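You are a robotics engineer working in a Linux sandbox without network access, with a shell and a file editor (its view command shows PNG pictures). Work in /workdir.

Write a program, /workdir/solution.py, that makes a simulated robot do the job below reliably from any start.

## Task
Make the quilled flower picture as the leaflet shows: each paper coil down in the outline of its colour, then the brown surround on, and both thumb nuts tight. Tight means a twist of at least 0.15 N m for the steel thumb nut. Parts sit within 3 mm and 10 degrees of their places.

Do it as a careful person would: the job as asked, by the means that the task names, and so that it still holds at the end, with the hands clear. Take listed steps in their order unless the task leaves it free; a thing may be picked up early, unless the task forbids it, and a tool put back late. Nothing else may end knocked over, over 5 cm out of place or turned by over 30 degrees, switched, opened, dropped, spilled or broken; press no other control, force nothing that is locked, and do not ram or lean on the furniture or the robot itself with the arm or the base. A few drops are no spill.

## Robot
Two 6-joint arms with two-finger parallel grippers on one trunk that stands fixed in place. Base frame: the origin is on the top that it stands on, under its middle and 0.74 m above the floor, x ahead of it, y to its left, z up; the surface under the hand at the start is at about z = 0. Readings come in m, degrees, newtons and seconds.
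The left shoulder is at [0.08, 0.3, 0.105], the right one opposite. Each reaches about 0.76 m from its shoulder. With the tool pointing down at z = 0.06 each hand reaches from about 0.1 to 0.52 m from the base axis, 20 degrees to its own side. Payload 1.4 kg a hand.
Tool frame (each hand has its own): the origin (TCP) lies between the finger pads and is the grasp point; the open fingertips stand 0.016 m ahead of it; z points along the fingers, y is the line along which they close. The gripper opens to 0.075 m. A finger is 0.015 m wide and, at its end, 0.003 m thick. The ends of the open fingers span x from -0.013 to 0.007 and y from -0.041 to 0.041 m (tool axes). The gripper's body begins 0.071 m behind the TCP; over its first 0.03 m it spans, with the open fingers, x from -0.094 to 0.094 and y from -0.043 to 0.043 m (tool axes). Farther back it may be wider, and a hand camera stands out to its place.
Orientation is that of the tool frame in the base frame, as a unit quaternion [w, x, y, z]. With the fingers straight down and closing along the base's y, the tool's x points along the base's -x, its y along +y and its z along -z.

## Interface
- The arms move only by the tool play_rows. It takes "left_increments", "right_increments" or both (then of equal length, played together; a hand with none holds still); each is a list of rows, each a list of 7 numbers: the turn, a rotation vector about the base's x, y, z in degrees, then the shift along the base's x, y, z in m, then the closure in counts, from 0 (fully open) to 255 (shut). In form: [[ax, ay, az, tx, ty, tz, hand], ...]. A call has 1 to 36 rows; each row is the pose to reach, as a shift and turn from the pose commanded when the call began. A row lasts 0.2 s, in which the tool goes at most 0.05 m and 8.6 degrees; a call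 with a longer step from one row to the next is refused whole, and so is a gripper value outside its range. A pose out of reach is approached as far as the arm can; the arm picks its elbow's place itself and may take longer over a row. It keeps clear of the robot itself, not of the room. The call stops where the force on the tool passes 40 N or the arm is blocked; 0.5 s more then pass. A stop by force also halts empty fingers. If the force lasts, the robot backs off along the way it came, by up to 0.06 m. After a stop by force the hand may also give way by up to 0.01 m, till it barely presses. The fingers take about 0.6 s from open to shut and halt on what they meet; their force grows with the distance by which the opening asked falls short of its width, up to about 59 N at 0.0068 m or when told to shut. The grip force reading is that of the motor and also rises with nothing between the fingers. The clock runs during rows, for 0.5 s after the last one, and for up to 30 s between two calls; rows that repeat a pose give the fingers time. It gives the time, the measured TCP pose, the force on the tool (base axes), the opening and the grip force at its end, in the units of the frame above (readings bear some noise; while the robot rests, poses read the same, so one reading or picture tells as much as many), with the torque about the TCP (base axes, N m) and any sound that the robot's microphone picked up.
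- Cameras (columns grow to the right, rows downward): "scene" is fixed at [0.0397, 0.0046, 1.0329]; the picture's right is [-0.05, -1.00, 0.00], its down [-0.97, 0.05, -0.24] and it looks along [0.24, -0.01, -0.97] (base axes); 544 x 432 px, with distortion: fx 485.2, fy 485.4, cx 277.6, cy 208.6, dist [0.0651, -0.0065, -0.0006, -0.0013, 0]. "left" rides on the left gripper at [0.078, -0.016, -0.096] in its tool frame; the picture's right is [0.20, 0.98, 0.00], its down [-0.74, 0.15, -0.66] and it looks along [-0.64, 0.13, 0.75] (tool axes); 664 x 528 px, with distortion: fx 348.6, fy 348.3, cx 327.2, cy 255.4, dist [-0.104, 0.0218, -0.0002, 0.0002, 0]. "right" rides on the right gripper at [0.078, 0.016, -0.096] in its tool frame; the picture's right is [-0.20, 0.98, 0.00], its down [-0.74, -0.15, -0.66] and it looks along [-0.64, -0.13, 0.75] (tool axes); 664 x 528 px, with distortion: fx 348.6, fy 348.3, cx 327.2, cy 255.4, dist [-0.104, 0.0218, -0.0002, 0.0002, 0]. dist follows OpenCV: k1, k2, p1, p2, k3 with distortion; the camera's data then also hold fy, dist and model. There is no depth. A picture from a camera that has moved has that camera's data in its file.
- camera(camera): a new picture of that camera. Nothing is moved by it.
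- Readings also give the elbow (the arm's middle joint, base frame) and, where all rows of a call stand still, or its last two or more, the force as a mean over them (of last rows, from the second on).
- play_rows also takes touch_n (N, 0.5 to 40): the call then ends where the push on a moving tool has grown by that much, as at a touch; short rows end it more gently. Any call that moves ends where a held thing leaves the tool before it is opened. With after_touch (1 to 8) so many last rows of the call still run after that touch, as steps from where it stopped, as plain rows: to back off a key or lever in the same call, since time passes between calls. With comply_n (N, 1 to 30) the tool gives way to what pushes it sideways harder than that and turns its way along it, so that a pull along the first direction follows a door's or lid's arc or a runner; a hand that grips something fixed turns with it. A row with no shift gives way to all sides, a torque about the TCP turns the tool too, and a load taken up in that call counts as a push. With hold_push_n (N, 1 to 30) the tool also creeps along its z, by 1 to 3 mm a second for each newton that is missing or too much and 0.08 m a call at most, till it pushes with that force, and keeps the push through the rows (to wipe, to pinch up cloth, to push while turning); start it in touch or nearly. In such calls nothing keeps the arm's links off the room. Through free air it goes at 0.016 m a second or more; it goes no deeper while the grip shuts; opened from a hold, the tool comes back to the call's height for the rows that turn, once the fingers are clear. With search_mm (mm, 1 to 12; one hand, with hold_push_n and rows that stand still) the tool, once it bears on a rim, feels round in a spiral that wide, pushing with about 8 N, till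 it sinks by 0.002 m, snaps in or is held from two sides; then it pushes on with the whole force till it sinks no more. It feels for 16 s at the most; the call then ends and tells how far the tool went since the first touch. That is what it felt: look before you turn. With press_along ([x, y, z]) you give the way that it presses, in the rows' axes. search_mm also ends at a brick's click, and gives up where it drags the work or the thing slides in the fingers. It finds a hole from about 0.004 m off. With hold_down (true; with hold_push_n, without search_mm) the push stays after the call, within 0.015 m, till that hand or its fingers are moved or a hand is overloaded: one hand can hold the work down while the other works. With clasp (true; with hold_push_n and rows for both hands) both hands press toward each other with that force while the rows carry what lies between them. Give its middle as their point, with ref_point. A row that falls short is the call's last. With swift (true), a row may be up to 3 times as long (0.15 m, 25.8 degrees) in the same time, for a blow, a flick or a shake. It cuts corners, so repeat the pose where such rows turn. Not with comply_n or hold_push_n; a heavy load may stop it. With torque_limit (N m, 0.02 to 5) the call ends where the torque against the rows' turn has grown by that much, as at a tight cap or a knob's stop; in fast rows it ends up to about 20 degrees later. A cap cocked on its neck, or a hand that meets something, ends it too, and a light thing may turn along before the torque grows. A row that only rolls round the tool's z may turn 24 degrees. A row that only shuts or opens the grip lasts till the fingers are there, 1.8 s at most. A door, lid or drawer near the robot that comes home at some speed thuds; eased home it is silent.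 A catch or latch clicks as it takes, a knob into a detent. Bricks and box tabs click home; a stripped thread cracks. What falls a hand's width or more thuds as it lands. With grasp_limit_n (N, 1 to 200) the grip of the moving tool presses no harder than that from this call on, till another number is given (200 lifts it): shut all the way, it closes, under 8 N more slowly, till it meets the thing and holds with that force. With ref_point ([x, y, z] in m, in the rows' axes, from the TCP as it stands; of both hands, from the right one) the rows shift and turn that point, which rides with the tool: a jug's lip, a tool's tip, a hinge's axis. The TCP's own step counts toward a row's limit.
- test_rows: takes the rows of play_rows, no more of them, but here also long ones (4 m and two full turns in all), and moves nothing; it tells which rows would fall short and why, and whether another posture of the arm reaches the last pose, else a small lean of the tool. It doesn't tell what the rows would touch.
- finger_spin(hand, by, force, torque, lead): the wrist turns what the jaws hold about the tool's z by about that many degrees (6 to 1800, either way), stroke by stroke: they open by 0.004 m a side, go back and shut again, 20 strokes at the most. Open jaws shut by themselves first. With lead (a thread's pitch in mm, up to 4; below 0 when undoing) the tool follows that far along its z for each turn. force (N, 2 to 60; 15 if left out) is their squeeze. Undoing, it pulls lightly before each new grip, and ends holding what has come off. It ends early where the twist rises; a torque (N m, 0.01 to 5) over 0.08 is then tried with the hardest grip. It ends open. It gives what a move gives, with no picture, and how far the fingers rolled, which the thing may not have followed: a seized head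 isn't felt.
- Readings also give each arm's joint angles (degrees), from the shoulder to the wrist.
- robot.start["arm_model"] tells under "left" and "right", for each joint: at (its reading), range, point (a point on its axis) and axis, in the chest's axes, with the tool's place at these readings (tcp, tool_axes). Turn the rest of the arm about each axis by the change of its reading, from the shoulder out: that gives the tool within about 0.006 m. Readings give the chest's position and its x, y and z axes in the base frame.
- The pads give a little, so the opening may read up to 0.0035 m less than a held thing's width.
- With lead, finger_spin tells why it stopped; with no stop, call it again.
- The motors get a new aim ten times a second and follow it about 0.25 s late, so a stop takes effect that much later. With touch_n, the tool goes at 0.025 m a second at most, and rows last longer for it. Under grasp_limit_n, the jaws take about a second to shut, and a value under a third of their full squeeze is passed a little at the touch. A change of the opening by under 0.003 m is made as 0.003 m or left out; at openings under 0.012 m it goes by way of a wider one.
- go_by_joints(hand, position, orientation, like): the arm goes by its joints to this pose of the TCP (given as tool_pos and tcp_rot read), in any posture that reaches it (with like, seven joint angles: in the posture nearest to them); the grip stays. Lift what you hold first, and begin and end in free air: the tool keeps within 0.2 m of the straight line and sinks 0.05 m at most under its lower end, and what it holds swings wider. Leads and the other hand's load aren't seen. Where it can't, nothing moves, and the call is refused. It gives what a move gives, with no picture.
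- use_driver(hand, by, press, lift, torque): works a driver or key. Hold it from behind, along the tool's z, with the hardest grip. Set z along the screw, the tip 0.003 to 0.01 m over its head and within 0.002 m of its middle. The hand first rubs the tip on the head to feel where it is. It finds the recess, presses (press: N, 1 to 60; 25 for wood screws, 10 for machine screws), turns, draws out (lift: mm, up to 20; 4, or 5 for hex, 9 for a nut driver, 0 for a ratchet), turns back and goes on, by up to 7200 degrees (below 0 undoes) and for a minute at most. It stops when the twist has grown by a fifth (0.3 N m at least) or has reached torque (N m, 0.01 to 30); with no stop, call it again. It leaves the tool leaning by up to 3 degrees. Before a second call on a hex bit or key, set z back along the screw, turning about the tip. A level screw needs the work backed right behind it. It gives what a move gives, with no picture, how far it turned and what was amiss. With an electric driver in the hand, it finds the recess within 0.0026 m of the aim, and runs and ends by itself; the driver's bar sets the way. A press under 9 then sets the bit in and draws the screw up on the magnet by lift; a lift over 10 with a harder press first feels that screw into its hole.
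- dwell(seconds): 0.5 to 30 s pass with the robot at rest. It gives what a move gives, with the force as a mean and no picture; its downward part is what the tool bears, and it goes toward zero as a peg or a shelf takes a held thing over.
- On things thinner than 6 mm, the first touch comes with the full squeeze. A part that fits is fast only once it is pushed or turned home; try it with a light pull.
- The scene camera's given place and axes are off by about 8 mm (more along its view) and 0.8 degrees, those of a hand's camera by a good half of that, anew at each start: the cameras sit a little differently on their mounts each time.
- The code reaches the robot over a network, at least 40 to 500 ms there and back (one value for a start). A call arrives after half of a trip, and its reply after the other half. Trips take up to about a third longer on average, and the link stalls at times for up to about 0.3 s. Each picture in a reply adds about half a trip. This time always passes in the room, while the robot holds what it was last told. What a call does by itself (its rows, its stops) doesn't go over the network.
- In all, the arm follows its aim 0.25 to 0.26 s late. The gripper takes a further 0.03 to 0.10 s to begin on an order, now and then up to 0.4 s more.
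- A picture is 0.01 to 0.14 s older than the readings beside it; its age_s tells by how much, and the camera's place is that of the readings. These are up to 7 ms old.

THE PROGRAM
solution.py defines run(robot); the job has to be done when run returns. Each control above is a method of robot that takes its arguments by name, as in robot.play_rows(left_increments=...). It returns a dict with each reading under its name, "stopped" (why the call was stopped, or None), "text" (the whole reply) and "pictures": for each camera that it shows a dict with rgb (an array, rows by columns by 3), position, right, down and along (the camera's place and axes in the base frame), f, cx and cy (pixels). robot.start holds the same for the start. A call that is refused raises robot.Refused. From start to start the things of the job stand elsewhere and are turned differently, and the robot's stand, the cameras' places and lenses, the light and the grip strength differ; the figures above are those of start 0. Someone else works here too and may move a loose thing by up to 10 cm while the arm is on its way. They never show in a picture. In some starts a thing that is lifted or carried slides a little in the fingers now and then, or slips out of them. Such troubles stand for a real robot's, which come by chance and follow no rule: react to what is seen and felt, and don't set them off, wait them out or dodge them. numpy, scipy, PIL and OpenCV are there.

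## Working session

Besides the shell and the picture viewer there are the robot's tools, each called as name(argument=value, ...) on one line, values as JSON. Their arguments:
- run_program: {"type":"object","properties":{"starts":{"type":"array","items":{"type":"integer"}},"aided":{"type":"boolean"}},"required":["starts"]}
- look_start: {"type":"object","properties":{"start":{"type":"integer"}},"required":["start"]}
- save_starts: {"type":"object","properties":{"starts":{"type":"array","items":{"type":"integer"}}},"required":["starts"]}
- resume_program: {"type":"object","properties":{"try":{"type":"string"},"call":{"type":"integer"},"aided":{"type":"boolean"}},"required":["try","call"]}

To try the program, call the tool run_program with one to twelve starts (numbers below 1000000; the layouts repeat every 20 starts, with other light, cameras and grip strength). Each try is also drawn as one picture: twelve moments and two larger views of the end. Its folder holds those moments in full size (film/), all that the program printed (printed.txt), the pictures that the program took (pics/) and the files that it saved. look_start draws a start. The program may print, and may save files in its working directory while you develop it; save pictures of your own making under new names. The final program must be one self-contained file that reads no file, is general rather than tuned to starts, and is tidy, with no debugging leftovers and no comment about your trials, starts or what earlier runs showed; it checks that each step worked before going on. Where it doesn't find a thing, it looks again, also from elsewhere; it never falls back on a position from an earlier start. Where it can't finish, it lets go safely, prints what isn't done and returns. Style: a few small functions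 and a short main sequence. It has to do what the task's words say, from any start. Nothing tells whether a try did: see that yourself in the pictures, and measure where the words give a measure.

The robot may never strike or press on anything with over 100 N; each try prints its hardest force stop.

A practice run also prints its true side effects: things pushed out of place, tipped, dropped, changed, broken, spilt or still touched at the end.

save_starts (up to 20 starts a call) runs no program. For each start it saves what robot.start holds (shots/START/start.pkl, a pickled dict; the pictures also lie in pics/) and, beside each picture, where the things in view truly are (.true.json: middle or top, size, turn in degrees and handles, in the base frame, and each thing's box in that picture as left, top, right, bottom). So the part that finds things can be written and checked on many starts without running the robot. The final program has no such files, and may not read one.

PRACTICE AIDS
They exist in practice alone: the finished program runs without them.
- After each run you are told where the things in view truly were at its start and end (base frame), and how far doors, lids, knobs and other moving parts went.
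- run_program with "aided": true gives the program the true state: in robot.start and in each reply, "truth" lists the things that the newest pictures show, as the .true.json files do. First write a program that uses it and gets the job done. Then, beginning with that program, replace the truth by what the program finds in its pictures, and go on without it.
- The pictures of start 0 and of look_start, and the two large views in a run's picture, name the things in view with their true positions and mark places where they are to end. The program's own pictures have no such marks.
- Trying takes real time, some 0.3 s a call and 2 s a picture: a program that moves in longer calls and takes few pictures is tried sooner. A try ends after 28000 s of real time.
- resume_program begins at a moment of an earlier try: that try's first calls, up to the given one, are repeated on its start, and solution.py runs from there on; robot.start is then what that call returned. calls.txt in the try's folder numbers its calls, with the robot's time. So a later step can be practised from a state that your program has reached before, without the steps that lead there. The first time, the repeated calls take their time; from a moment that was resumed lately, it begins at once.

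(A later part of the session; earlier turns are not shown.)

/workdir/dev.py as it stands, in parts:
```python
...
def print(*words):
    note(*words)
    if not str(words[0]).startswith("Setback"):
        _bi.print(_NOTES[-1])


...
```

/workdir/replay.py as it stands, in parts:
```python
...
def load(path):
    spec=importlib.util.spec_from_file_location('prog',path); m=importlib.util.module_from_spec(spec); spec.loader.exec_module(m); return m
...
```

run_program(starts=[263,265,268,272,273,275,276,279,260,264,266,261], aided=true)

```text
start 263: the program ran to its end; ended at 1346 s after 717 calls; force stops 0; side effects: none; picture: runs/027_start263/film.png
truly, at the start (base frame, m): centre coil middle [0.201, -0.134, 0.009], turned 80.0 degrees; petal coil middle [0.252, -0.31, 0.025], turned 46.0 degrees; petal coil middle [0.462, -0.364, 0.025], turned 89.0 degrees; petal coil middle [0.198, -0.021, 0.009], turned -92.0 degrees; petal coil middle [0.334, -0.224, 0.025], turned 90.0 degrees; petal coil middle [0.542, -0.282, 0.025], turned 19.0 degrees; leaf coil middle [0.53, 0.035, 0.025], turned -77.0 degrees; bud coil middle [0.2, -0.216, 0.009], turned 7.0 degrees; leaf coil middle [0.49, -0.21, 0.025], turned -126.0 degrees; bud coil middle [0.532, -0.152, 0.025], turned 100.0 degrees; picture surround middle [0.335, 0.3, 0.03], turned -90.0 degrees; steel thumb nut middle [0.483, -0.101, 0.023], turned -154.0 degrees; steel thumb nut middle [0.531, 0.121, 0.023], turned -106.0 degrees; quilling board middle [0.38, 0.035, 0.013], turned -90.0 degrees; picture panel middle [0.335, 0.035, 0.034], turned -90.0 degrees; orange t-shirt middle [0.394, 0.607, 0.038], its own corners (two of the hem, then the upper outer ends) [[0.35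, 0.622, 0.005], [0.405, 0.625, 0.005], [0.493, 0.626, 0.005], [0.349, 0.555, 0.005]], the middle of its top edge [0.424, 0.605, 0.061], 19% lying open
truly, at the end (base frame, m): centre coil middle [0.355, 0.034, 0.037], turned -133.0 degrees; petal coil middle [0.396, 0.033, 0.037], turned -1.0 degrees; petal coil middle [0.367, -0.005, 0.037], turned -73.0 degrees; petal coil middle [0.32, 0.011, 0.037], turned -145.0 degrees; petal coil middle [0.321, 0.06, 0.037], turned 143.0 degrees; petal coil middle [0.368, 0.073, 0.037], turned 71.0 degrees; leaf coil middle [0.273, 0.005, 0.037], turned -72.0 degrees; bud coil middle [0.309, -0.031, 0.037], turned 55.0 degrees; leaf coil middle [0.274, 0.067, 0.037], turned -111.0 degrees; bud coil middle [0.312, 0.102, 0.037], turned 142.0 degrees; picture surround middle [0.335, 0.035, 0.034], turned -91.0 degrees; steel thumb nut middle [0.332, -0.068, 0.047], turned -64.0 degrees; steel thumb nut middle [0.337, 0.138, 0.047], turned 105.0 degrees; orange t-shirt middle [0.394, 0.607, 0.038], its own corners (two of the hem, then the upper outer ends) [[0.35, 0.622, 0.005], [0.405, 0.625, 0.005], [0.493, 0.626, 0.005], [0.349, 0.555, 0.005]], the middle of its top edge [0.424, 0.605, 0.061], 19% lying open; grey shirt tray middle [0.4, 0.615, 0.043], turned -90.0 degrees
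[429] Setback: the left arm stopped: out of reach
[717] The picture is finished.
[717] cpu 62 robot time 1346.0

start 265: the program ran to its end; ended at 1526 s after 791 calls; force stops 0; side effects: none; picture: runs/027_start265/film.png
truly, at the start (base frame, m): centre coil middle [0.199, -0.158, 0.009], turned -169.0 degrees; petal coil middle [0.185, -0.324, 0.009], turned -140.0 degrees; petal coil middle [0.41, -0.379, 0.011], turned 162.0 degrees; petal coil middle [0.264, -0.146, 0.025], turned -153.0 degrees; petal coil middle [0.357, -0.355, 0.025], turned 117.0 degrees; petal coil middle [0.34, -0.21, 0.025], turned 170.0 degrees; leaf coil middle [0.44, -0.179, 0.025], turned -77.0 degrees; bud coil middle [0.188, -0.234, 0.009], turned -75.0 degrees; leaf coil middle [0.48, -0.319, 0.025], turned -144.0 degrees; bud coil middle [0.505, -0.058, 0.025], turned 147.0 degrees; picture surround middle [0.335, 0.3, 0.03], turned -90.0 degrees; steel thumb nut middle [0.528, -0.102, 0.023], turned 30.0 degrees; steel thumb nut middle [0.472, 0.114, 0.023], turned -165.0 degrees; quilling board middle [0.38, 0.035, 0.013], turned -90.0 degrees; picture panel middle [0.335, 0.035, 0.034], turned -90.0 degrees; orange t-shirt middle [0.394, 0.607, 0.038], its own corners (two of the hem, then the upper outer ends) [[0.35, 0.622, 0.005], [0.405, 0.625, 0.005], [0.493, 0.626, 0.005], [0.349, 0.555, 0.005]], the middle of its top edge [0.424, 0.605, 0.061], 19% lying open
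truly, at the end (base frame, m): centre coil middle [0.355, 0.035, 0.037], turned -12.0 degrees; petal coil middle [0.396, 0.035, 0.037], turned -1.0 degrees; petal coil middle [0.368, -0.004, 0.037], turned -73.0 degrees; petal coil middle [0.321, 0.012, 0.037], turned -145.0 degrees; petal coil middle [0.322, 0.06, 0.037], turned 143.0 degrees; petal coil middle [0.369, 0.074, 0.037], turned 71.0 degrees; leaf coil middle [0.274, 0.005, 0.037], turned -71.0 degrees; bud coil middle [0.312, 0.102, 0.037], turned 166.0 degrees; leaf coil middle [0.274, 0.067, 0.037], turned -111.0 degrees; bud coil middle [0.31, -0.03, 0.037], turned 149.0 degrees; picture surround middle [0.335, 0.035, 0.034], turned -91.0 degrees; steel thumb nut middle [0.334, -0.067, 0.047], turned 48.0 degrees; steel thumb nut middle [0.336, 0.139, 0.047], turned 75.0 degrees; orange t-shirt middle [0.394, 0.607, 0.038], its own corners (two of the hem, then the upper outer ends) [[0.35, 0.622, 0.005], [0.405, 0.625, 0.005], [0.493, 0.626, 0.005], [0.349, 0.555, 0.005]], the middle of its top edge [0.424, 0.605, 0.061], 19% lying open; grey shirt tray middle [0.4, 0.615, 0.043], turned -90.0 degrees
[791] The picture is finished.
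[791] cpu 60 robot time 1526.2

start 268: the program ran to its end; ended at 1560 s after 839 calls; force stops 0; side effects: none; picture: runs/027_start268/film.png
truly, at the start (base frame, m): centre coil middle [0.241, -0.107, 0.025], turned -161.0 degrees; petal coil middle [0.178, -0.161, 0.009], turned -160.0 degrees; petal coil middle [0.393, -0.349, 0.009], turned -10.0 degrees; petal coil middle [0.347, -0.117, 0.025], turned -119.0 degrees; petal coil middle [0.447, -0.18, 0.025], turned 163.0 degrees; petal coil middle [0.368, -0.26, 0.025], turned -128.0 degrees; leaf coil middle [0.519, -0.119, 0.025], turned -79.0 degrees; bud coil middle [0.203, -0.312, 0.009], turned 90.0 degrees; leaf coil middle [0.501, -0.238, 0.025], turned -68.0 degrees; bud coil middle [0.423, -0.09, 0.025], turned 116.0 degrees; picture surround middle [0.335, 0.35, 0.03], turned -90.0 degrees; steel thumb nut middle [0.483, 0.059, 0.023], turned -70.0 degrees; steel thumb nut middle [0.482, -0.036, 0.023], turned 147.0 degrees; quilling board middle [0.38, 0.085, 0.013], turned -90.0 degrees; picture panel middle [0.335, 0.085, 0.034], turned -90.0 degrees; quilling leaflet middle [0.671, 0.09, 0.133], turned -89.0 degrees
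truly, at the end (base frame, m): centre coil middle [0.355, 0.086, 0.037], turned 160.0 degrees; petal coil middle [0.397, 0.088, 0.037], turned 2.0 degrees; petal coil middle [0.37, 0.047, 0.037], turned -70.0 degrees; petal coil middle [0.322, 0.06, 0.037], turned -141.0 degrees; petal coil middle [0.321, 0.109, 0.037], turned 146.0 degrees; petal coil middle [0.366, 0.126, 0.037], turned 74.0 degrees; leaf coil middle [0.275, 0.052, 0.037], turned -68.0 degrees; bud coil middle [0.308, 0.15, 0.037], turned -94.0 degrees; leaf coil middle [0.272, 0.113, 0.037], turned 73.0 degrees; bud coil middle [0.314, 0.018, 0.037], turned 89.0 degrees; picture surround middle [0.335, 0.084, 0.034], turned -88.0 degrees; steel thumb nut middle [0.331, 0.188, 0.047], turned 31.0 degrees; steel thumb nut middle [0.339, -0.018, 0.047], turned 135.0 degrees; orange t-shirt middle [0.394, 0.657, 0.038], its own corners (two of the hem, then the upper outer ends) [[0.35, 0.672, 0.005], [0.405, 0.675, 0.005], [0.493, 0.676, 0.005], [0.349, 0.605, 0.005]], the middle of its top edge [0.424, 0.655, 0.061], 19% lying open; grey shirt tray middle [0.4, 0.665, 0.043], turned -90.0 degrees
[383] Setback: the right arm stopped: out of reach
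[839] The picture is finished.
[839] cpu 71 robot time 1560.1

start 272: the program ran to its end; ended at 1298 s after 695 calls; force stops 0; side effects: none; picture: runs/027_start272/film.png
truly, at the start (base frame, m): centre coil middle [0.173, -0.129, 0.009], turned -106.0 degrees; petal coil middle [0.172, -0.281, 0.009], turned 55.0 degrees; petal coil middle [0.412, -0.332, 0.025], turned 141.0 degrees; petal coil middle [0.175, -0.073, 0.009], turned 99.0 degrees; petal coil middle [0.381, -0.229, 0.025], turned -165.0 degrees; petal coil middle [0.359, -0.335, 0.025], turned 87.0 degrees; leaf coil middle [0.38, -0.174, 0.025], turned -167.0 degrees; bud coil middle [0.228, -0.327, 0.025], turned -81.0 degrees; leaf coil middle [0.5, -0.288, 0.025], turned 95.0 degrees; bud coil middle [0.483, -0.015, 0.025], turned -41.0 degrees; picture surround middle [0.335, 0.3, 0.03], turned -90.0 degrees; steel thumb nut middle [0.494, -0.143, 0.023], turned -151.0 degrees; steel thumb nut middle [0.513, 0.153, 0.023], turned 60.0 degrees; quilling board middle [0.38, 0.035, 0.013], turned -90.0 degrees; picture panel middle [0.335, 0.035, 0.034], turned -90.0 degrees; orange t-shirt middle [0.394, 0.607, 0.038], its own corners (two of the hem, then the upper outer ends) [[0.35, 0.622, 0.005], [0.405, 0.625, 0.005], [0.493, 0.626, 0.005], [0.349, 0.555, 0.005]], the middle of its top edge [0.424, 0.605, 0.061], 19% lying open
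truly, at the end (base frame, m): centre coil middle [0.355, 0.035, 0.037], turned 143.0 degrees; petal coil middle [0.396, 0.033, 0.037], turned -1.0 degrees; petal coil middle [0.367, -0.005, 0.037], turned -73.0 degrees; petal coil middle [0.321, 0.011, 0.037], turned -146.0 degrees; petal coil middle [0.321, 0.06, 0.037], turned 143.0 degrees; petal coil middle [0.368, 0.073, 0.037], turned 71.0 degrees; leaf coil middle [0.273, 0.005, 0.037], turned -72.0 degrees; bud coil middle [0.312, 0.102, 0.037], turned -119.0 degrees; leaf coil middle [0.274, 0.067, 0.037], turned -112.0 degrees; bud coil middle [0.309, -0.031, 0.037], turned -36.0 degrees; picture surround middle [0.334, 0.034, 0.034], turned -92.0 degrees; steel thumb nut middle [0.332, -0.068, 0.047], turned -83.0 degrees; steel thumb nut middle [0.337, 0.138, 0.047], turned 126.0 degrees; orange t-shirt middle [0.394, 0.607, 0.038], its own corners (two of the hem, then the upper outer ends) [[0.35, 0.622, 0.005], [0.405, 0.625, 0.005], [0.493, 0.626, 0.005], [0.349, 0.555, 0.005]], the middle of its top edge [0.424, 0.605, 0.061], 19% lying open; grey shirt tray middle [0.4, 0.615, 0.043], turned -90.0 degrees
[75] Setback: the right arm stopped: out of reach
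[80] Setback: the right arm stopped: out of reach
[695] The picture is finished.
[695] cpu 54 robot time 1298.2

start 273: the program ran to its end; ended at 1782 s after 787 calls; force stops 0; side effects: none; picture: runs/027_start273/film.png
truly, at the start (base frame, m): centre coil middle [0.181, 0.129, 0.009], turned -129.0 degrees; petal coil middle [0.168, -0.168, 0.009], turned 156.0 degrees; petal coil middle [0.47, -0.282, 0.011], turned 170.0 degrees; petal coil middle [0.201, -0.041, 0.009], turned 114.0 degrees; petal coil middle [0.4, -0.161, 0.025], turned -42.0 degrees; petal coil middle [0.395, -0.261, 0.025], turned 51.0 degrees; leaf coil middle [0.478, -0.002, 0.025], turned -109.0 degrees; bud coil middle [0.172, -0.221, 0.009], turned 154.0 degrees; leaf coil middle [0.495, -0.191, 0.025], turned 128.0 degrees; bud coil middle [0.422, -0.082, 0.025], turned -124.0 degrees; picture surround middle [0.335, 0.4, 0.03], turned -90.0 degrees; steel thumb nut middle [0.473, 0.198, 0.023], turned -100.0 degrees; steel thumb nut middle [0.492, 0.067, 0.023], turned 101.0 degrees; quilling board middle [0.38, 0.135, 0.013], turned -90.0 degrees; picture panel middle [0.335, 0.135, 0.034], turned -90.0 degrees; quilling leaflet middle [0.669, 0.115, 0.133], turned -92.0 degrees
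truly, at the end (base frame, m): centre coil middle [0.356, 0.135, 0.037], turned -108.0 degrees; petal coil middle [0.397, 0.136, 0.037], turned 1.0 degrees; petal coil middle [0.369, 0.096, 0.037], turned -71.0 degrees; petal coil middle [0.323, 0.11, 0.037], turned -143.0 degrees; petal coil middle [0.322, 0.159, 0.037], turned 145.0 degrees; petal coil middle [0.368, 0.174, 0.037], turned 73.0 degrees; leaf coil middle [0.275, 0.103, 0.037], turned 110.0 degrees; bud coil middle [0.31, 0.2, 0.037], turned -92.0 degrees; leaf coil middle [0.274, 0.164, 0.037], turned -109.0 degrees; bud coil middle [0.312, 0.068, 0.037], turned -69.0 degrees; picture surround middle [0.336, 0.134, 0.034], turned -89.0 degrees; steel thumb nut middle [0.334, 0.238, 0.047], turned -129.0 degrees; steel thumb nut middle [0.337, 0.032, 0.047], turned 157.0 degrees; orange t-shirt middle [0.394, 0.707, 0.038], its own corners (two of the hem, then the upper outer ends) [[0.35, 0.722, 0.005], [0.405, 0.725, 0.005], [0.493, 0.726, 0.005], [0.349, 0.655, 0.005]], the middle of its top edge [0.424, 0.705, 0.061], 19% lying open; grey shirt tray middle [0.4, 0.715, 0.043], turned -90.0 degrees; picture panel middle [0.336, 0.135, 0.034], turned -89.0 degrees
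[787] The picture is finished.
[787] cpu 63 robot time 1782.3

start 275: the program ran to its end; ended at 1516 s after 794 calls; force stops 0; side effects: none; picture: runs/027_start275/film.png
truly, at the start (base frame, m): centre coil middle [0.354, -0.034, 0.025], turned 177.0 degrees; petal coil middle [0.183, -0.153, 0.009], turned -119.0 degrees; petal coil middle [0.509, -0.159, 0.025], turned -157.0 degrees; petal coil middle [0.202, -0.047, 0.009], turned 114.0 degrees; petal coil middle [0.409, -0.176, 0.025], turned 49.0 degrees; petal coil middle [0.438, -0.249, 0.025], turned -162.0 degrees; leaf coil middle [0.483, 0.135, 0.025], turned 148.0 degrees; bud coil middle [0.224, -0.282, 0.009], turned -1.0 degrees; leaf coil middle [0.498, -0.215, 0.025], turned 71.0 degrees; bud coil middle [0.499, -0.048, 0.025], turned 108.0 degrees; picture surround middle [0.335, 0.4, 0.03], turned -90.0 degrees; steel thumb nut middle [0.48, 0.288, 0.023], turned 71.0 degrees; steel thumb nut middle [0.511, 0.047, 0.023], turned 78.0 degrees; quilling board middle [0.38, 0.135, 0.013], turned -90.0 degrees; picture panel middle [0.335, 0.135, 0.034], turned -90.0 degrees; quilling leaflet middle [0.666, 0.108, 0.133], turned -92.0 degrees
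truly, at the end (base frame, m): centre coil middle [0.355, 0.136, 0.037], turned 70.0 degrees; petal coil middle [0.396, 0.138, 0.037], turned 3.0 degrees; petal coil middle [0.369, 0.097, 0.037], turned -70.0 degrees; petal coil middle [0.322, 0.11, 0.037], turned -141.0 degrees; petal coil middle [0.32, 0.159, 0.037], turned 147.0 degrees; petal coil middle [0.366, 0.176, 0.037], turned 75.0 degrees; leaf coil middle [0.275, 0.102, 0.037], turned 112.0 degrees; bud coil middle [0.308, 0.2, 0.037], turned -178.0 degrees; leaf coil middle [0.272, 0.163, 0.037], turned 73.0 degrees; bud coil middle [0.314, 0.068, 0.037], turned -179.0 degrees; picture surround middle [0.335, 0.135, 0.034], turned -87.0 degrees; steel thumb nut middle [0.33, 0.238, 0.047], turned -41.0 degrees; steel thumb nut middle [0.34, 0.032, 0.047], turned -71.0 degrees; orange t-shirt middle [0.394, 0.707, 0.038], its own corners (two of the hem, then the upper outer ends) [[0.35, 0.722, 0.005], [0.405, 0.725, 0.005], [0.493, 0.726, 0.005], [0.349, 0.655, 0.005]], the middle of its top edge [0.424, 0.705, 0.061], 19% lying open; grey shirt tray middle [0.4, 0.715, 0.043], turned -90.0 degrees; picture panel middle [0.335, 0.135, 0.034], turned -87.0 degrees
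[123] Setback: the blue part is not where it was
[739] Setback: the left arm stopped: stopped in row 2 (left hand): the held thing left the tool; the commanded
[794] The picture is finished.
[794] cpu 67 robot time 1515.5

start 276: the program ran to its end; ended at 1420 s after 709 calls; force stops 0; side effects: none; picture: runs/027_start276/film.png
truly, at the start (base frame, m): centre coil middle [0.293, -0.145, 0.025], turned 151.0 degrees; petal coil middle [0.18, -0.213, 0.009], turned -83.0 degrees; petal coil middle [0.358, -0.231, 0.025], turned 126.0 degrees; petal coil middle [0.177, -0.125, 0.009], turned 169.0 degrees; petal coil middle [0.347, -0.337, 0.025], turned -89.0 degrees; petal coil middle [0.431, -0.31, 0.025], turned 6.0 degrees; leaf coil middle [0.508, 0.121, 0.025], turned -23.0 degrees; bud coil middle [0.185, -0.275, 0.009], turned 90.0 degrees; leaf coil middle [0.54, -0.277, 0.025], turned -46.0 degrees; bud coil middle [0.533, -0.134, 0.025], turned -36.0 degrees; picture surround middle [0.335, 0.3, 0.03], turned -90.0 degrees; steel thumb nut middle [0.539, -0.064, 0.023], turned -115.0 degrees; steel thumb nut middle [0.465, 0.178, 0.023], turned 90.0 degrees; quilling board middle [0.38, 0.035, 0.013], turned -90.0 degrees; picture panel middle [0.335, 0.035, 0.034], turned -90.0 degrees; orange t-shirt middle [0.394, 0.607, 0.038], its own corners (two of the hem, then the upper outer ends) [[0.35, 0.622, 0.005], [0.405, 0.625, 0.005], [0.493, 0.626, 0.005], [0.349, 0.555, 0.005]], the middle of its top edge [0.424, 0.605, 0.061], 19% lying open
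truly, at the end (base frame, m): centre coil middle [0.355, 0.035, 0.037], turned -115.0 degrees; petal coil middle [0.397, 0.033, 0.037], turned -2.0 degrees; petal coil middle [0.366, -0.005, 0.037], turned -73.0 degrees; petal coil middle [0.32, 0.011, 0.037], turned -145.0 degrees; petal coil middle [0.322, 0.061, 0.037], turned 142.0 degrees; petal coil middle [0.369, 0.073, 0.037], turned 70.0 degrees; leaf coil middle [0.273, 0.007, 0.037], turned -72.0 degrees; bud coil middle [0.313, 0.102, 0.037], turned -60.0 degrees; leaf coil middle [0.274, 0.068, 0.037], turned 69.0 degrees; bud coil middle [0.309, -0.03, 0.037], turned 23.0 degrees; picture surround middle [0.334, 0.035, 0.034], turned -92.0 degrees; steel thumb nut middle [0.332, -0.068, 0.047], turned -112.0 degrees; steel thumb nut middle [0.338, 0.138, 0.047], turned -24.0 degrees; orange t-shirt middle [0.394, 0.607, 0.038], its own corners (two of the hem, then the upper outer ends) [[0.35, 0.622, 0.005], [0.405, 0.625, 0.005], [0.493, 0.626, 0.005], [0.349, 0.555, 0.005]], the middle of its top edge [0.424, 0.605, 0.061], 19% lying open; grey shirt tray middle [0.4, 0.615, 0.043], turned -90.0 degrees
[709] The picture is finished.
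[709] cpu 59 robot time 1420.3

start 279: the program ran to its end; ended at 1572 s after 816 calls; force stops 0; side effects: none; picture: runs/027_start279/film.png
truly, at the start (base frame, m): centre coil middle [0.182, -0.175, 0.009], turned 140.0 degrees; petal coil middle [0.379, -0.392, 0.025], turned -50.0 degrees; petal coil middle [0.346, -0.218, 0.025], turned 156.0 degrees; petal coil middle [0.453, -0.322, 0.025], turned -123.0 degrees; petal coil middle [0.581, -0.313, 0.009], turned -78.0 degrees; leaf coil middle [0.517, 0.065, 0.025], turned 126.0 degrees; bud coil middle [0.2, -0.291, 0.009], turned -30.0 degrees; leaf coil middle [0.457, -0.404, 0.025], turned -13.0 degrees; bud coil middle [0.54, -0.138, 0.025], turned 91.0 degrees; picture surround middle [0.335, 0.25, 0.03], turned -90.0 degrees; steel thumb nut middle [0.484, -0.128, 0.023], turned -127.0 degrees; steel thumb nut middle [0.529, -0.237, 0.023], turned -21.0 degrees; orange t-shirt middle [0.394, 0.557, 0.038], its own corners (two of the hem, then the upper outer ends) [[0.35, 0.572, 0.005], [0.405, 0.575, 0.005], [0.493, 0.576, 0.005], [0.349, 0.505, 0.005]], the middle of its top edge [0.424, 0.555, 0.061], 19% lying open; grey shirt tray middle [0.4, 0.565, 0.043], turned -90.0 degrees; picture panel middle [0.335, -0.015, 0.034], turned -90.0 degrees; quilling board middle [0.38, -0.015, 0.013], turned -90.0 degrees
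truly, at the end (base frame, m): centre coil middle [0.355, -0.015, 0.037], turned -144.0 degrees; petal coil middle [0.397, -0.017, 0.037], turned -2.0 degrees; petal coil middle [0.367, -0.055, 0.037], turned -74.0 degrees; petal coil middle [0.321, -0.039, 0.037], turned -146.0 degrees; petal coil middle [0.323, 0.01, 0.037], turned 142.0 degrees; petal coil middle [0.37, 0.024, 0.037], turned 70.0 degrees; leaf coil middle [0.273, -0.044, 0.037], turned 108.0 degrees; bud coil middle [0.309, -0.08, 0.037], turned -157.0 degrees; leaf coil middle [0.275, 0.019, 0.037], turned 68.0 degrees; bud coil middle [0.313, 0.052, 0.037], turned -98.0 degrees; picture surround middle [0.336, -0.015, 0.034], turned -92.0 degrees; steel thumb nut middle [0.339, 0.088, 0.047], turned -125.0 degrees; steel thumb nut middle [0.331, -0.118, 0.047], turned -174.0 degrees; orange t-shirt middle [0.394, 0.557, 0.038], its own corners (two of the hem, then the upper outer ends) [[0.35, 0.572, 0.005], [0.405, 0.575, 0.005], [0.493, 0.576, 0.005], [0.349, 0.505, 0.005]], the middle of its top edge [0.424, 0.555, 0.061], 19% lying open; grey shirt tray middle [0.4, 0.565, 0.043], turned -90.0 degrees
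[93] Setback: the right arm stopped: stopped in row 3 (right hand): the held thing left the tool; the commande
[816] The picture is finished.
[816] cpu 68 robot time 1572.4

start 260: the program ran to its end; ended at 1432 s after 778 calls; force stops 0; side effects: none; picture: runs/027_start260/film.png
truly, at the start (base frame, m): centre coil middle [0.316, -0.114, 0.025], turned -16.0 degrees; petal coil middle [0.227, -0.306, 0.025], turned 160.0 degrees; petal coil middle [0.335, -0.174, 0.025], turned -49.0 degrees; petal coil middle [0.198, -0.111, 0.011], turned 79.0 degrees; petal coil middle [0.398, -0.178, 0.025], turned -9.0 degrees; petal coil middle [0.335, -0.306, 0.025], turned -89.0 degrees; leaf coil middle [0.362, -0.071, 0.025], turned -71.0 degrees; bud coil middle [0.218, -0.263, 0.025], turned -88.0 degrees; leaf coil middle [0.53, -0.15, 0.025], turned 55.0 degrees; bud coil middle [0.505, -0.013, 0.025], turned 46.0 degrees; picture surround middle [0.335, 0.35, 0.03], turned -90.0 degrees; steel thumb nut middle [0.537, 0.13, 0.023], turned 1.0 degrees; steel thumb nut middle [0.507, 0.261, 0.023], turned -9.0 degrees; quilling board middle [0.38, 0.085, 0.013], turned -90.0 degrees; picture panel middle [0.335, 0.085, 0.034], turned -90.0 degrees; quilling leaflet middle [0.669, 0.108, 0.133], turned -91.0 degrees
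truly, at the end (base frame, m): centre coil middle [0.355, 0.085, 0.037], turned 97.0 degrees; petal coil middle [0.397, 0.085, 0.037], turned 1.0 degrees; petal coil middle [0.369, 0.046, 0.037], turned -71.0 degrees; petal coil middle [0.322, 0.06, 0.037], turned -143.0 degrees; petal coil middle [0.322, 0.109, 0.037], turned 145.0 degrees; petal coil middle [0.368, 0.125, 0.037], turned 73.0 degrees; leaf coil middle [0.275, 0.054, 0.037], turned -70.0 degrees; bud coil middle [0.311, 0.151, 0.037], turned 87.0 degrees; leaf coil middle [0.274, 0.115, 0.037], turned 70.0 degrees; bud coil middle [0.312, 0.018, 0.037], turned 26.0 degrees; picture surround middle [0.336, 0.084, 0.034], turned -89.0 degrees; steel thumb nut middle [0.337, -0.018, 0.047], turned -64.0 degrees; steel thumb nut middle [0.335, 0.188, 0.047], turned -147.0 degrees; orange t-shirt middle [0.394, 0.657, 0.038], its own corners (two of the hem, then the upper outer ends) [[0.35, 0.672, 0.005], [0.405, 0.675, 0.005], [0.493, 0.676, 0.005], [0.349, 0.605, 0.005]], the middle of its top edge [0.424, 0.655, 0.061], 19% lying open; grey shirt tray middle [0.4, 0.665, 0.043], turned -90.0 degrees
[493] Setback: the left arm stopped: stopped in row 5 (left hand): the held thing left the tool; the commanded
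[493] Setback: grasping anew
[494] Setback: the part isn't properly between the fingers
[778] The picture is finished.
[778] cpu 64 robot time 1431.9

start 264: the program ran to its end; ended at 1277 s after 686 calls; force stops 0; side effects: none; picture: runs/027_start264/film.png
truly, at the start (base frame, m): centre coil middle [0.178, -0.007, 0.009], turned 70.0 degrees; petal coil middle [0.225, -0.348, 0.025], turned -6.0 degrees; petal coil middle [0.496, -0.216, 0.025], turned -153.0 degrees; petal coil middle [0.192, -0.136, 0.009], turned -71.0 degrees; petal coil middle [0.345, -0.218, 0.025], turned -147.0 degrees; petal coil middle [0.358, -0.349, 0.025], turned 78.0 degrees; leaf coil middle [0.414, -0.167, 0.025], turned 47.0 degrees; bud coil middle [0.183, -0.25, 0.009], turned -106.0 degrees; leaf coil middle [0.501, -0.347, 0.025], turned -50.0 degrees; bud coil middle [0.513, -0.011, 0.025], turned 120.0 degrees; picture surround middle [0.335, 0.3, 0.03], turned -90.0 degrees; steel thumb nut middle [0.515, -0.09, 0.023], turned 2.0 degrees; steel thumb nut middle [0.473, 0.141, 0.023], turned 71.0 degrees; quilling board middle [0.38, 0.035, 0.013], turned -90.0 degrees; picture panel middle [0.335, 0.035, 0.034], turned -90.0 degrees; orange t-shirt middle [0.394, 0.607, 0.038], its own corners (two of the hem, then the upper outer ends) [[0.35, 0.622, 0.005], [0.405, 0.625, 0.005], [0.493, 0.626, 0.005], [0.349, 0.555, 0.005]], the middle of its top edge [0.424, 0.605, 0.061], 19% lying open
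truly, at the end (base frame, m): centre coil middle [0.356, 0.035, 0.037], turned -37.0 degrees; petal coil middle [0.397, 0.035, 0.037], turned -1.0 degrees; petal coil middle [0.368, -0.005, 0.037], turned -73.0 degrees; petal coil middle [0.322, 0.011, 0.037], turned -145.0 degrees; petal coil middle [0.322, 0.06, 0.037], turned 144.0 degrees; petal coil middle [0.369, 0.074, 0.037], turned 71.0 degrees; leaf coil middle [0.275, 0.005, 0.037], turned 109.0 degrees; bud coil middle [0.312, 0.101, 0.037], turned 88.0 degrees; leaf coil middle [0.274, 0.066, 0.037], turned 69.0 degrees; bud coil middle [0.311, -0.031, 0.037], turned 120.0 degrees; picture surround middle [0.336, 0.034, 0.034], turned -91.0 degrees; steel thumb nut middle [0.334, -0.068, 0.047], turned -126.0 degrees; steel thumb nut middle [0.336, 0.138, 0.047], turned -86.0 degrees; orange t-shirt middle [0.394, 0.607, 0.038], its own corners (two of the hem, then the upper outer ends) [[0.35, 0.622, 0.005], [0.405, 0.625, 0.005], [0.493, 0.626, 0.005], [0.349, 0.555, 0.005]], the middle of its top edge [0.424, 0.605, 0.061], 19% lying open; grey shirt tray middle [0.4, 0.615, 0.043], turned -90.0 degrees
[76] Setback: the right arm stopped: out of reach
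[294] Setback: the right arm stopped: out of reach
[686] The picture is finished.
[686] cpu 54 robot time 1276.6

start 266: the program ran to its end; ended at 1610 s after 759 calls; force stops 0; side effects: none; picture: runs/027_start266/film.png
truly, at the start (base frame, m): centre coil middle [0.339, -0.115, 0.025], turned -127.0 degrees; petal coil middle [0.273, -0.34, 0.025], turned 176.0 degrees; petal coil middle [0.333, -0.401, 0.009], turned -18.0 degrees; petal coil middle [0.189, 0.02, 0.009], turned 100.0 degrees; petal coil middle [0.342, -0.182, 0.025], turned 31.0 degrees; petal coil middle [0.468, -0.345, 0.025], turned 151.0 degrees; leaf coil middle [0.467, -0.132, 0.025], turned 108.0 degrees; bud coil middle [0.191, -0.215, 0.009], turned 124.0 degrees; leaf coil middle [0.47, -0.263, 0.025], turned 172.0 degrees; bud coil middle [0.531, 0.106, 0.025], turned 178.0 degrees; picture surround middle [0.335, 0.3, 0.03], turned -90.0 degrees; steel thumb nut middle [0.519, -0.096, 0.023], turned 12.0 degrees; steel thumb nut middle [0.517, 0.017, 0.023], turned -108.0 degrees; quilling board middle [0.38, 0.035, 0.013], turned -90.0 degrees; picture panel middle [0.335, 0.035, 0.034], turned -90.0 degrees; orange t-shirt middle [0.394, 0.607, 0.038], its own corners (two of the hem, then the upper outer ends) [[0.35, 0.622, 0.005], [0.405, 0.625, 0.005], [0.493, 0.626, 0.005], [0.349, 0.555, 0.005]], the middle of its top edge [0.424, 0.605, 0.061], 19% lying open
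truly, at the end (base frame, m): centre coil middle [0.355, 0.036, 0.037], turned -39.0 degrees; petal coil middle [0.396, 0.035, 0.037], turned -1.0 degrees; petal coil middle [0.367, -0.004, 0.037], turned -73.0 degrees; petal coil middle [0.321, 0.012, 0.037], turned -145.0 degrees; petal coil middle [0.322, 0.06, 0.037], turned 143.0 degrees; petal coil middle [0.368, 0.075, 0.037], turned 71.0 degrees; leaf coil middle [0.274, 0.006, 0.037], turned 108.0 degrees; bud coil middle [0.31, -0.03, 0.037], turned 147.0 degrees; leaf coil middle [0.274, 0.068, 0.037], turned -111.0 degrees; bud coil middle [0.312, 0.102, 0.037], turned 178.0 degrees; picture surround middle [0.335, 0.036, 0.034], turned -91.0 degrees; steel thumb nut middle [0.333, -0.067, 0.047], turned -101.0 degrees; steel thumb nut middle [0.337, 0.139, 0.047], turned -97.0 degrees; orange t-shirt middle [0.394, 0.607, 0.038], its own corners (two of the hem, then the upper outer ends) [[0.35, 0.622, 0.005], [0.405, 0.625, 0.005], [0.493, 0.626, 0.005], [0.349, 0.555, 0.005]], the middle of its top edge [0.424, 0.605, 0.061], 19% lying open; grey shirt tray middle [0.4, 0.615, 0.043], turned -90.0 degrees
[51] Setback: the orange part is not where it was
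[314] Setback: the right arm stopped: out of reach
[759] The picture is finished.
[759] cpu 61 robot time 1609.7

start 261: the program ran to its end; ended at 1621 s after 835 calls; force stops 0; side effects: none; picture: runs/027_start261/film.png
truly, at the start (base frame, m): centre coil middle [0.189, -0.074, 0.009], turned 66.0 degrees; petal coil middle [0.193, -0.155, 0.011], turned 33.0 degrees; petal coil middle [0.41, -0.258, 0.025], turned -59.0 degrees; petal coil middle [0.28, -0.024, 0.025], turned 173.0 degrees; petal coil middle [0.51, -0.203, 0.025], turned -115.0 degrees; petal coil middle [0.451, -0.283, 0.011], turned -26.0 degrees; leaf coil middle [0.436, -0.05, 0.025], turned 0.0 degrees; bud coil middle [0.204, -0.229, 0.009], turned 89.0 degrees; leaf coil middle [0.356, -0.103, 0.025], turned 81.0 degrees; bud coil middle [0.539, -0.042, 0.025], turned 13.0 degrees; picture surround middle [0.335, 0.4, 0.03], turned -90.0 degrees; steel thumb nut middle [0.481, 0.284, 0.023], turned -69.0 degrees; steel thumb nut middle [0.534, 0.188, 0.023], turned -180.0 degrees; quilling board middle [0.38, 0.135, 0.013], turned -90.0 degrees; picture panel middle [0.335, 0.135, 0.034], turned -90.0 degrees; quilling leaflet middle [0.664, 0.051, 0.133], turned -91.0 degrees
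truly, at the end (base frame, m): centre coil middle [0.356, 0.136, 0.037], turned 155.0 degrees; petal coil middle [0.397, 0.136, 0.037], turned 0.0 degrees; petal coil middle [0.368, 0.096, 0.037], turned -72.0 degrees; petal coil middle [0.322, 0.112, 0.037], turned -144.0 degrees; petal coil middle [0.322, 0.16, 0.037], turned 144.0 degrees; petal coil middle [0.368, 0.175, 0.037], turned 72.0 degrees; leaf coil middle [0.274, 0.167, 0.037], turned 70.0 degrees; bud coil middle [0.312, 0.202, 0.037], turned -121.0 degrees; leaf coil middle [0.275, 0.105, 0.037], turned 110.0 degrees; bud coil middle [0.312, 0.07, 0.037], turned 24.0 degrees; picture surround middle [0.336, 0.135, 0.034], turned -90.0 degrees; steel thumb nut middle [0.336, 0.239, 0.047], turned 161.0 degrees; steel thumb nut middle [0.336, 0.033, 0.047], turned 89.0 degrees; orange t-shirt middle [0.394, 0.707, 0.038], its own corners (two of the hem, then the upper outer ends) [[0.35, 0.722, 0.005], [0.405, 0.725, 0.005], [0.493, 0.726, 0.005], [0.349, 0.655, 0.005]], the middle of its top edge [0.424, 0.705, 0.061], 19% lying open; grey shirt tray middle [0.4, 0.715, 0.043], turned -90.0 degrees; picture panel middle [0.336, 0.136, 0.034], turned -90.0 degrees
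[835] The picture is finished.
[835] cpu 71 robot time 1621.1
```

```bash
cd /workdir && ls runs/027_start275/film | tail -5 && python - <<'EOF'
import cv2
im=cv2.imread('runs/027_start275/film.png')[600:,60:580]
cv2.imwrite('v/a.png',cv2.resize(im,None,fx=2,fy=2,interpolation=cv2.INTER_CUBIC))
EOF
cat t59.py | head -20; for f in runs/027_*; do echo $f caught $(grep -c caught $f/notes.txt) relay $(grep -c ' relay ' $f/notes.txt) final $(grep -c ' final ' $f/notes.txt) inspect $(grep -c 'inspect' $f/notes.txt); done; sed -n '/^\[7[2-6][0-9]\]/p' runs/027_start275/notes.txt | cut -c1-150 | head -24
```

```text
07_697s.png
08_851s.png
09_1028s.png
10_1295s.png
11_1516s.png
import pickle,sys,numpy as np
for folder in sys.argv[1:]:
    L=pickle.load(open(folder+'/log.pkl','rb'))
    pc=np.array([t for t in L[0][2]['truth'] if t['name']=='picture panel'][0]['centre'])*1000; pc[2]=0
    def nut(i,side,step):
        p=np.array(L[k][2][side+'_tool_pos'])*1000
        while 0<i<len(L):
            if L[i][0]=='camera':
                ts=[t for t in L[i][2]['truth'] if 'nut' in t['name'] and np.linalg.norm((np.array(t['centre'])*1000-p)[:2])<30]
                if ts: return ts[0]
            i+=step
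    line=''
    for k,(n,kw,r) in enumerate(L):
        if n=='play_rows' and 'torque_limit' in kw and isinstance(r,dict):
            side='left' if 'left_increments' in kw else 'right'
            a,b=nut(k,side,-1),nut(k,side,1)
            if a and b and (a['centre'][2]<.0485 or r['stopped']):
                st='' if not r['stopped'] else 'T' if 'torque' in r['stopped'] else 'L'
                line+=f" | {k} z{a['centre'][2]*1000:.0f} d{(a['yaw']-b['yaw']+30)%360-30:.0f}{st} t{r[side+'_ft_torque'][2]:.2f} g{r[side+'_finger_force']:.0f}"
    print(folder[5:],line)
runs/027_start260 caught 0 relay 6 final 13 inspect 65
runs/027_start261 caught 0 relay 11 final 12 inspect 62
runs/027_start263 caught 0 relay 2 final 12 inspect 62
runs/027_start264 caught 0 relay 3 final 12 inspect 62
runs/027_start265 caught 0 relay 7 final 12 inspect 63
runs/027_start266 caught 0 relay 5 final 12 inspect 63
runs/027_start268 caught 0 relay 10 final 12 inspect 62
runs/027_start272 caught 0 relay 2 final 12 inspect 62
runs/027_start273 caught 0 relay 9 final 12 inspect 63
runs/027_start275 caught 0 relay 9 final 12 inspect 63
runs/027_start276 caught 0 relay 2 final 12 inspect 62
runs/027_start279 caught 0 relay 7 final 12 inspect 62
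[722]   turned 47.42 0 [0.7 0.8 0.1 1.1] [-1.8, -0.4, -0.9] 0.08
[728]   turned 47.5 0 [ 0.8 -0.2 -0.2  1.1] [2.7, -4.9, -0.2] 0.12
[735]   turned 46.92 1 [ -1.1  -1.4   0.7 115.7] [6.3, -6.7, 1.7] -0.01
[739] Setback: the left arm stopped: stopped in row 2 (left hand): the held thing left the tool; the commanded pose is now the measured one
[741] inspect steel True [-0.6 -0.3 -5. ] 0.0
[746]   turned 47.23 1 [ -1.2  -2.    0.  156.5] [4.0, -3.1, 1.6] -0.21
[751]   turned 46.36 2 [ -1.2  -1.5   0.2 129.2] [3.5, -3.2, 1.8] -0.31
[755] inspect yellow True [-0.6  0.3  0.1] 0.6
[757] inspect yellow True [-0.4  0.2  0. ] 0.09
[759] inspect orange True [-0.8  0.   0.1] 0.36
[761] inspect orange True [-0.7  0.1  0.3] 0.99
[763] inspect red True [-0.3  0.5  0.3] 1.19
[765] inspect red True [0.1 0.1 0.1] 0.43
[767] inspect blue True [-0.9 -0.1  0.9] 2.76
[769] inspect blue True [-0.6 -0.   0.4] 1.59
```

View /workdir/v/a.png

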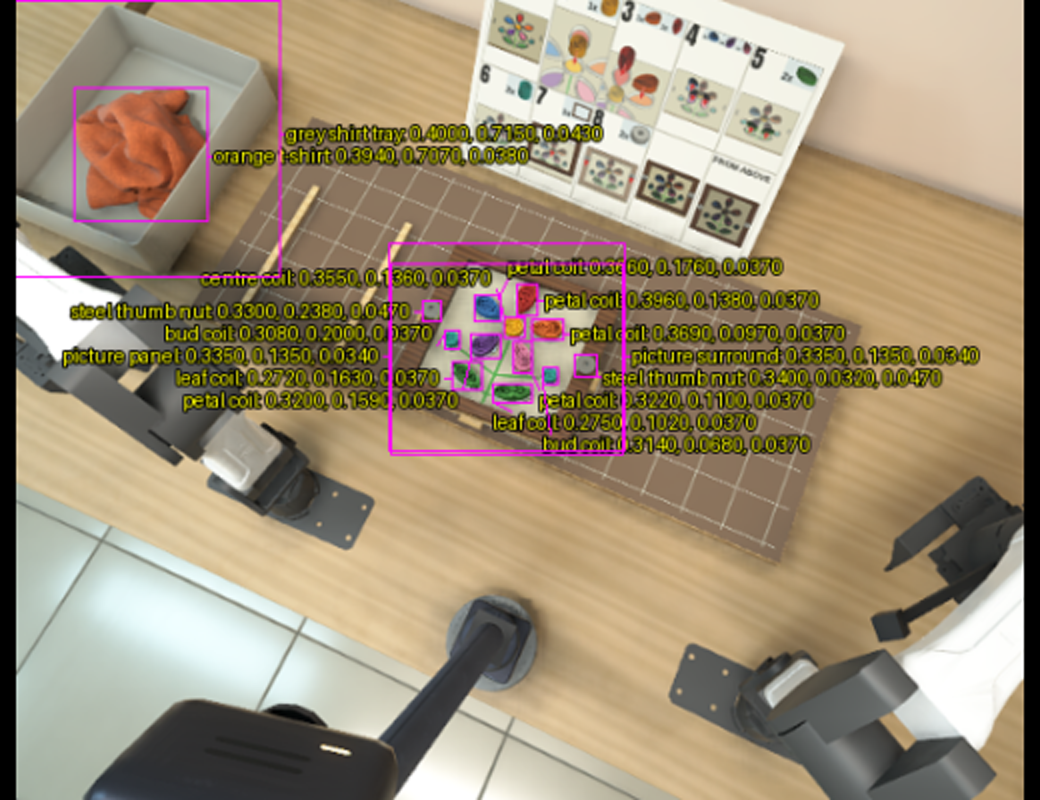

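```bash
cd /workdir && python - <<'EOF'
import pickle,glob,numpy as np
for f in sorted(glob.glob('runs/02[67]_*')):
    L=pickle.load(open(f+'/log.pkl','rb')); out=''
    for k,(n,kw,r) in enumerate(L):
        if n=='play_rows' and 'torque_limit' in kw and r['stopped']:
            side='left' if 'left_increments' in kw else 'right'
            t0=L[k-1][2][side+'_ft_torque'][2]
            out+=' | %d %s %.2f>%.2f'%(k,'T' if 'torque' in r['stopped'] else 'L',t0,r[side+'_ft_torque'][2])
    print(f[5:],out)
print(L[k][0], [r['stopped'] for n,kw,r in L if n=='play_rows' and r['stopped']][:2])
EOF
python t59.py runs/027_start26[0134] | cut -c1-420
```

```text
026_start240  | 606 T -0.02>-0.13 | 612 T 0.00>-0.08 | 724 T -0.07>-0.19 | 730 T 0.01>-0.27
026_start241  | 678 T -0.02>-0.12 | 683 T 0.00>-0.15 | 792 T 0.01>-0.05 | 798 T -0.07>-0.17
026_start242  | 599 T 0.02>-0.20 | 605 T 0.03>-0.16 | 718 T 0.04>-0.08 | 723 T 0.05>-0.28
026_start244  | 553 T 0.03>-0.14 | 559 T 0.07>-0.18 | 668 T -0.02>-0.06 | 674 T -0.01>-0.05
026_start246  | 550 T -0.05>-0.05 | 555 T -0.01>-0.17 | 666 T -0.01>-0.07 | 672 T -0.03>-0.10
026_start247  | 612 T 0.00>-0.11 | 617 T 0.03>-0.22 | 740 T 0.00>-0.08 | 745 T -0.01>-0.26
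026_start249  | 593 T -0.03>-0.14 | 598 T -0.03>-0.12 | 717 T -0.07>-0.12 | 723 T 0.08>-0.30
026_start250  | 489 T -0.01>-0.10 | 495 T 0.02>-0.07 | 614 T -0.09>-0.09 | 620 T -0.03>-0.26
026_start251  | 612 T 0.05>-0.14 | 618 T 0.03>-0.28 | 740 T 0.01>-0.10 | 746 T 0.04>-0.14
026_start254  | 580 T 0.07>-0.13 | 586 T 0.02>-0.23 | 700 T -0.03>-0.09 | 706 T 0.06>-0.17
026_start257  | 531 T 0.00>-0.08 | 537 T 0.04>-0.25 | 659 T 0.03>-0.25 | 664 T -0.10>-0.06
026_start258  | 530 T 0.01>-0.06 | 535 T -0.07>-0.17 | 652 T 0.01>-0.12 | 658 T -0.08>-0.20
027_start260  | 611 T -0.03>-0.06 | 616 T -0.03>-0.14 | 729 T 0.03>-0.11 | 735 T -0.03>-0.30
027_start261  | 659 T -0.04>-0.05 | 665 T -0.01>-0.23 | 786 T -0.03>-0.25 | 792 T -0.03>-0.35
027_start263  | 544 T -0.02>-0.06 | 550 T 0.05>-0.20 | 664 T 0.03>-0.14 | 670 T 0.00>-0.21
027_start264  | 512 T 0.00>-0.09 | 518 T 0.04>-0.34 | 634 T 0.01>-0.13 | 640 T 0.01>-0.23
027_start265  | 614 T 0.01>-0.10 | 620 T 0.01>-0.11 | 738 T 0.00>-0.13 | 744 T 0.01>-0.30
027_start266  | 587 T 0.01>-0.08 | 593 T 0.01>-0.11 | 708 T -0.02>-0.13 | 713 T 0.06>-0.19
027_start268  | 670 T -0.01>-0.11 | 676 T 0.08>-0.22 | 790 T -0.06>-0.08 | 796 T -0.11>-0.17
027_start272  | 518 T 0.01>-0.13 | 524 T 0.04>-0.28 | 642 T -0.03>-0.08 | 648 T -0.03>-0.08
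027_start273  | 623 T 0.05>-0.10 | 628 T 0.10>-0.26 | 738 T -0.07>-0.11 | 744 T 0.04>-0.17
027_start275  | 615 T -0.05>-0.10 | 621 T 0.00>-0.21 | 735 T 0.00>-0.01 | 746 T 0.01>-0.21 | 751 T -0.02>-0.31
027_start276  | 530 T 0.00>-0.06 | 535 T 0.03>-0.19 | 656 T -0.04>-0.07 | 662 T -0.05>-0.24
027_start279  | 643 T 0.00>-0.05 | 649 T -0.02>-0.24 | 765 T -0.04>-0.09 | 771 T -0.01>-0.10
play_rows ['stopped in row 3 (right hand): the held thing left the tool; the commanded pose is now the measured one', 'stopped in row 17 (left hand): the torque grew by the amount asked; the commanded pose is now the measured one']
027_start260  | 599 z48 d159 t0.05 g59 | 605 z48 d160 t0.06 g59 | 611 z47 d113T t-0.06 g59 | 616 z47 d2T t-0.14 g59 | 716 z48 d159 t0.03 g60 | 722 z48 d159 t0.01 g59 | 729 z47 d112T t-0.11 g59 | 735 z47 d4T t-0.30 g59
027_start261  | 646 z48 d160 t0.06 g54 | 652 z48 d158 t0.03 g54 | 659 z47 d113T t-0.05 g54 | 665 z47 d3T t-0.23 g54 | 766 z48 d160 t0.04 g54 | 772 z48 d159 t0.05 g54 | 779 z47 d157 t0.20 g54 | 786 z47 d1T t-0.25 g54 | 792 z47 d4T t-0.35 g54
027_start263  | 532 z48 d159 t0.10 g51 | 538 z48 d159 t0.05 g51 | 544 z47 d117T t-0.06 g50 | 550 z47 d5T t-0.20 g51 | 652 z48 d158 t0.07 g51 | 658 z48 d158 t0.07 g51 | 664 z47 d114T t-0.14 g51 | 670 z47 d4T t-0.21 g51
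027_start264  | 500 z48 d158 t0.06 g55 | 506 z48 d158 t0.07 g55 | 512 z47 d122T t-0.09 g55 | 518 z47 d7T t-0.34 g55 | 620 z48 d160 t0.05 g55 | 627 z48 d159 t0.09 g55 | 634 z47 d130T t-0.13 g55 | 640 z47 d4T t-0.23 g56
```

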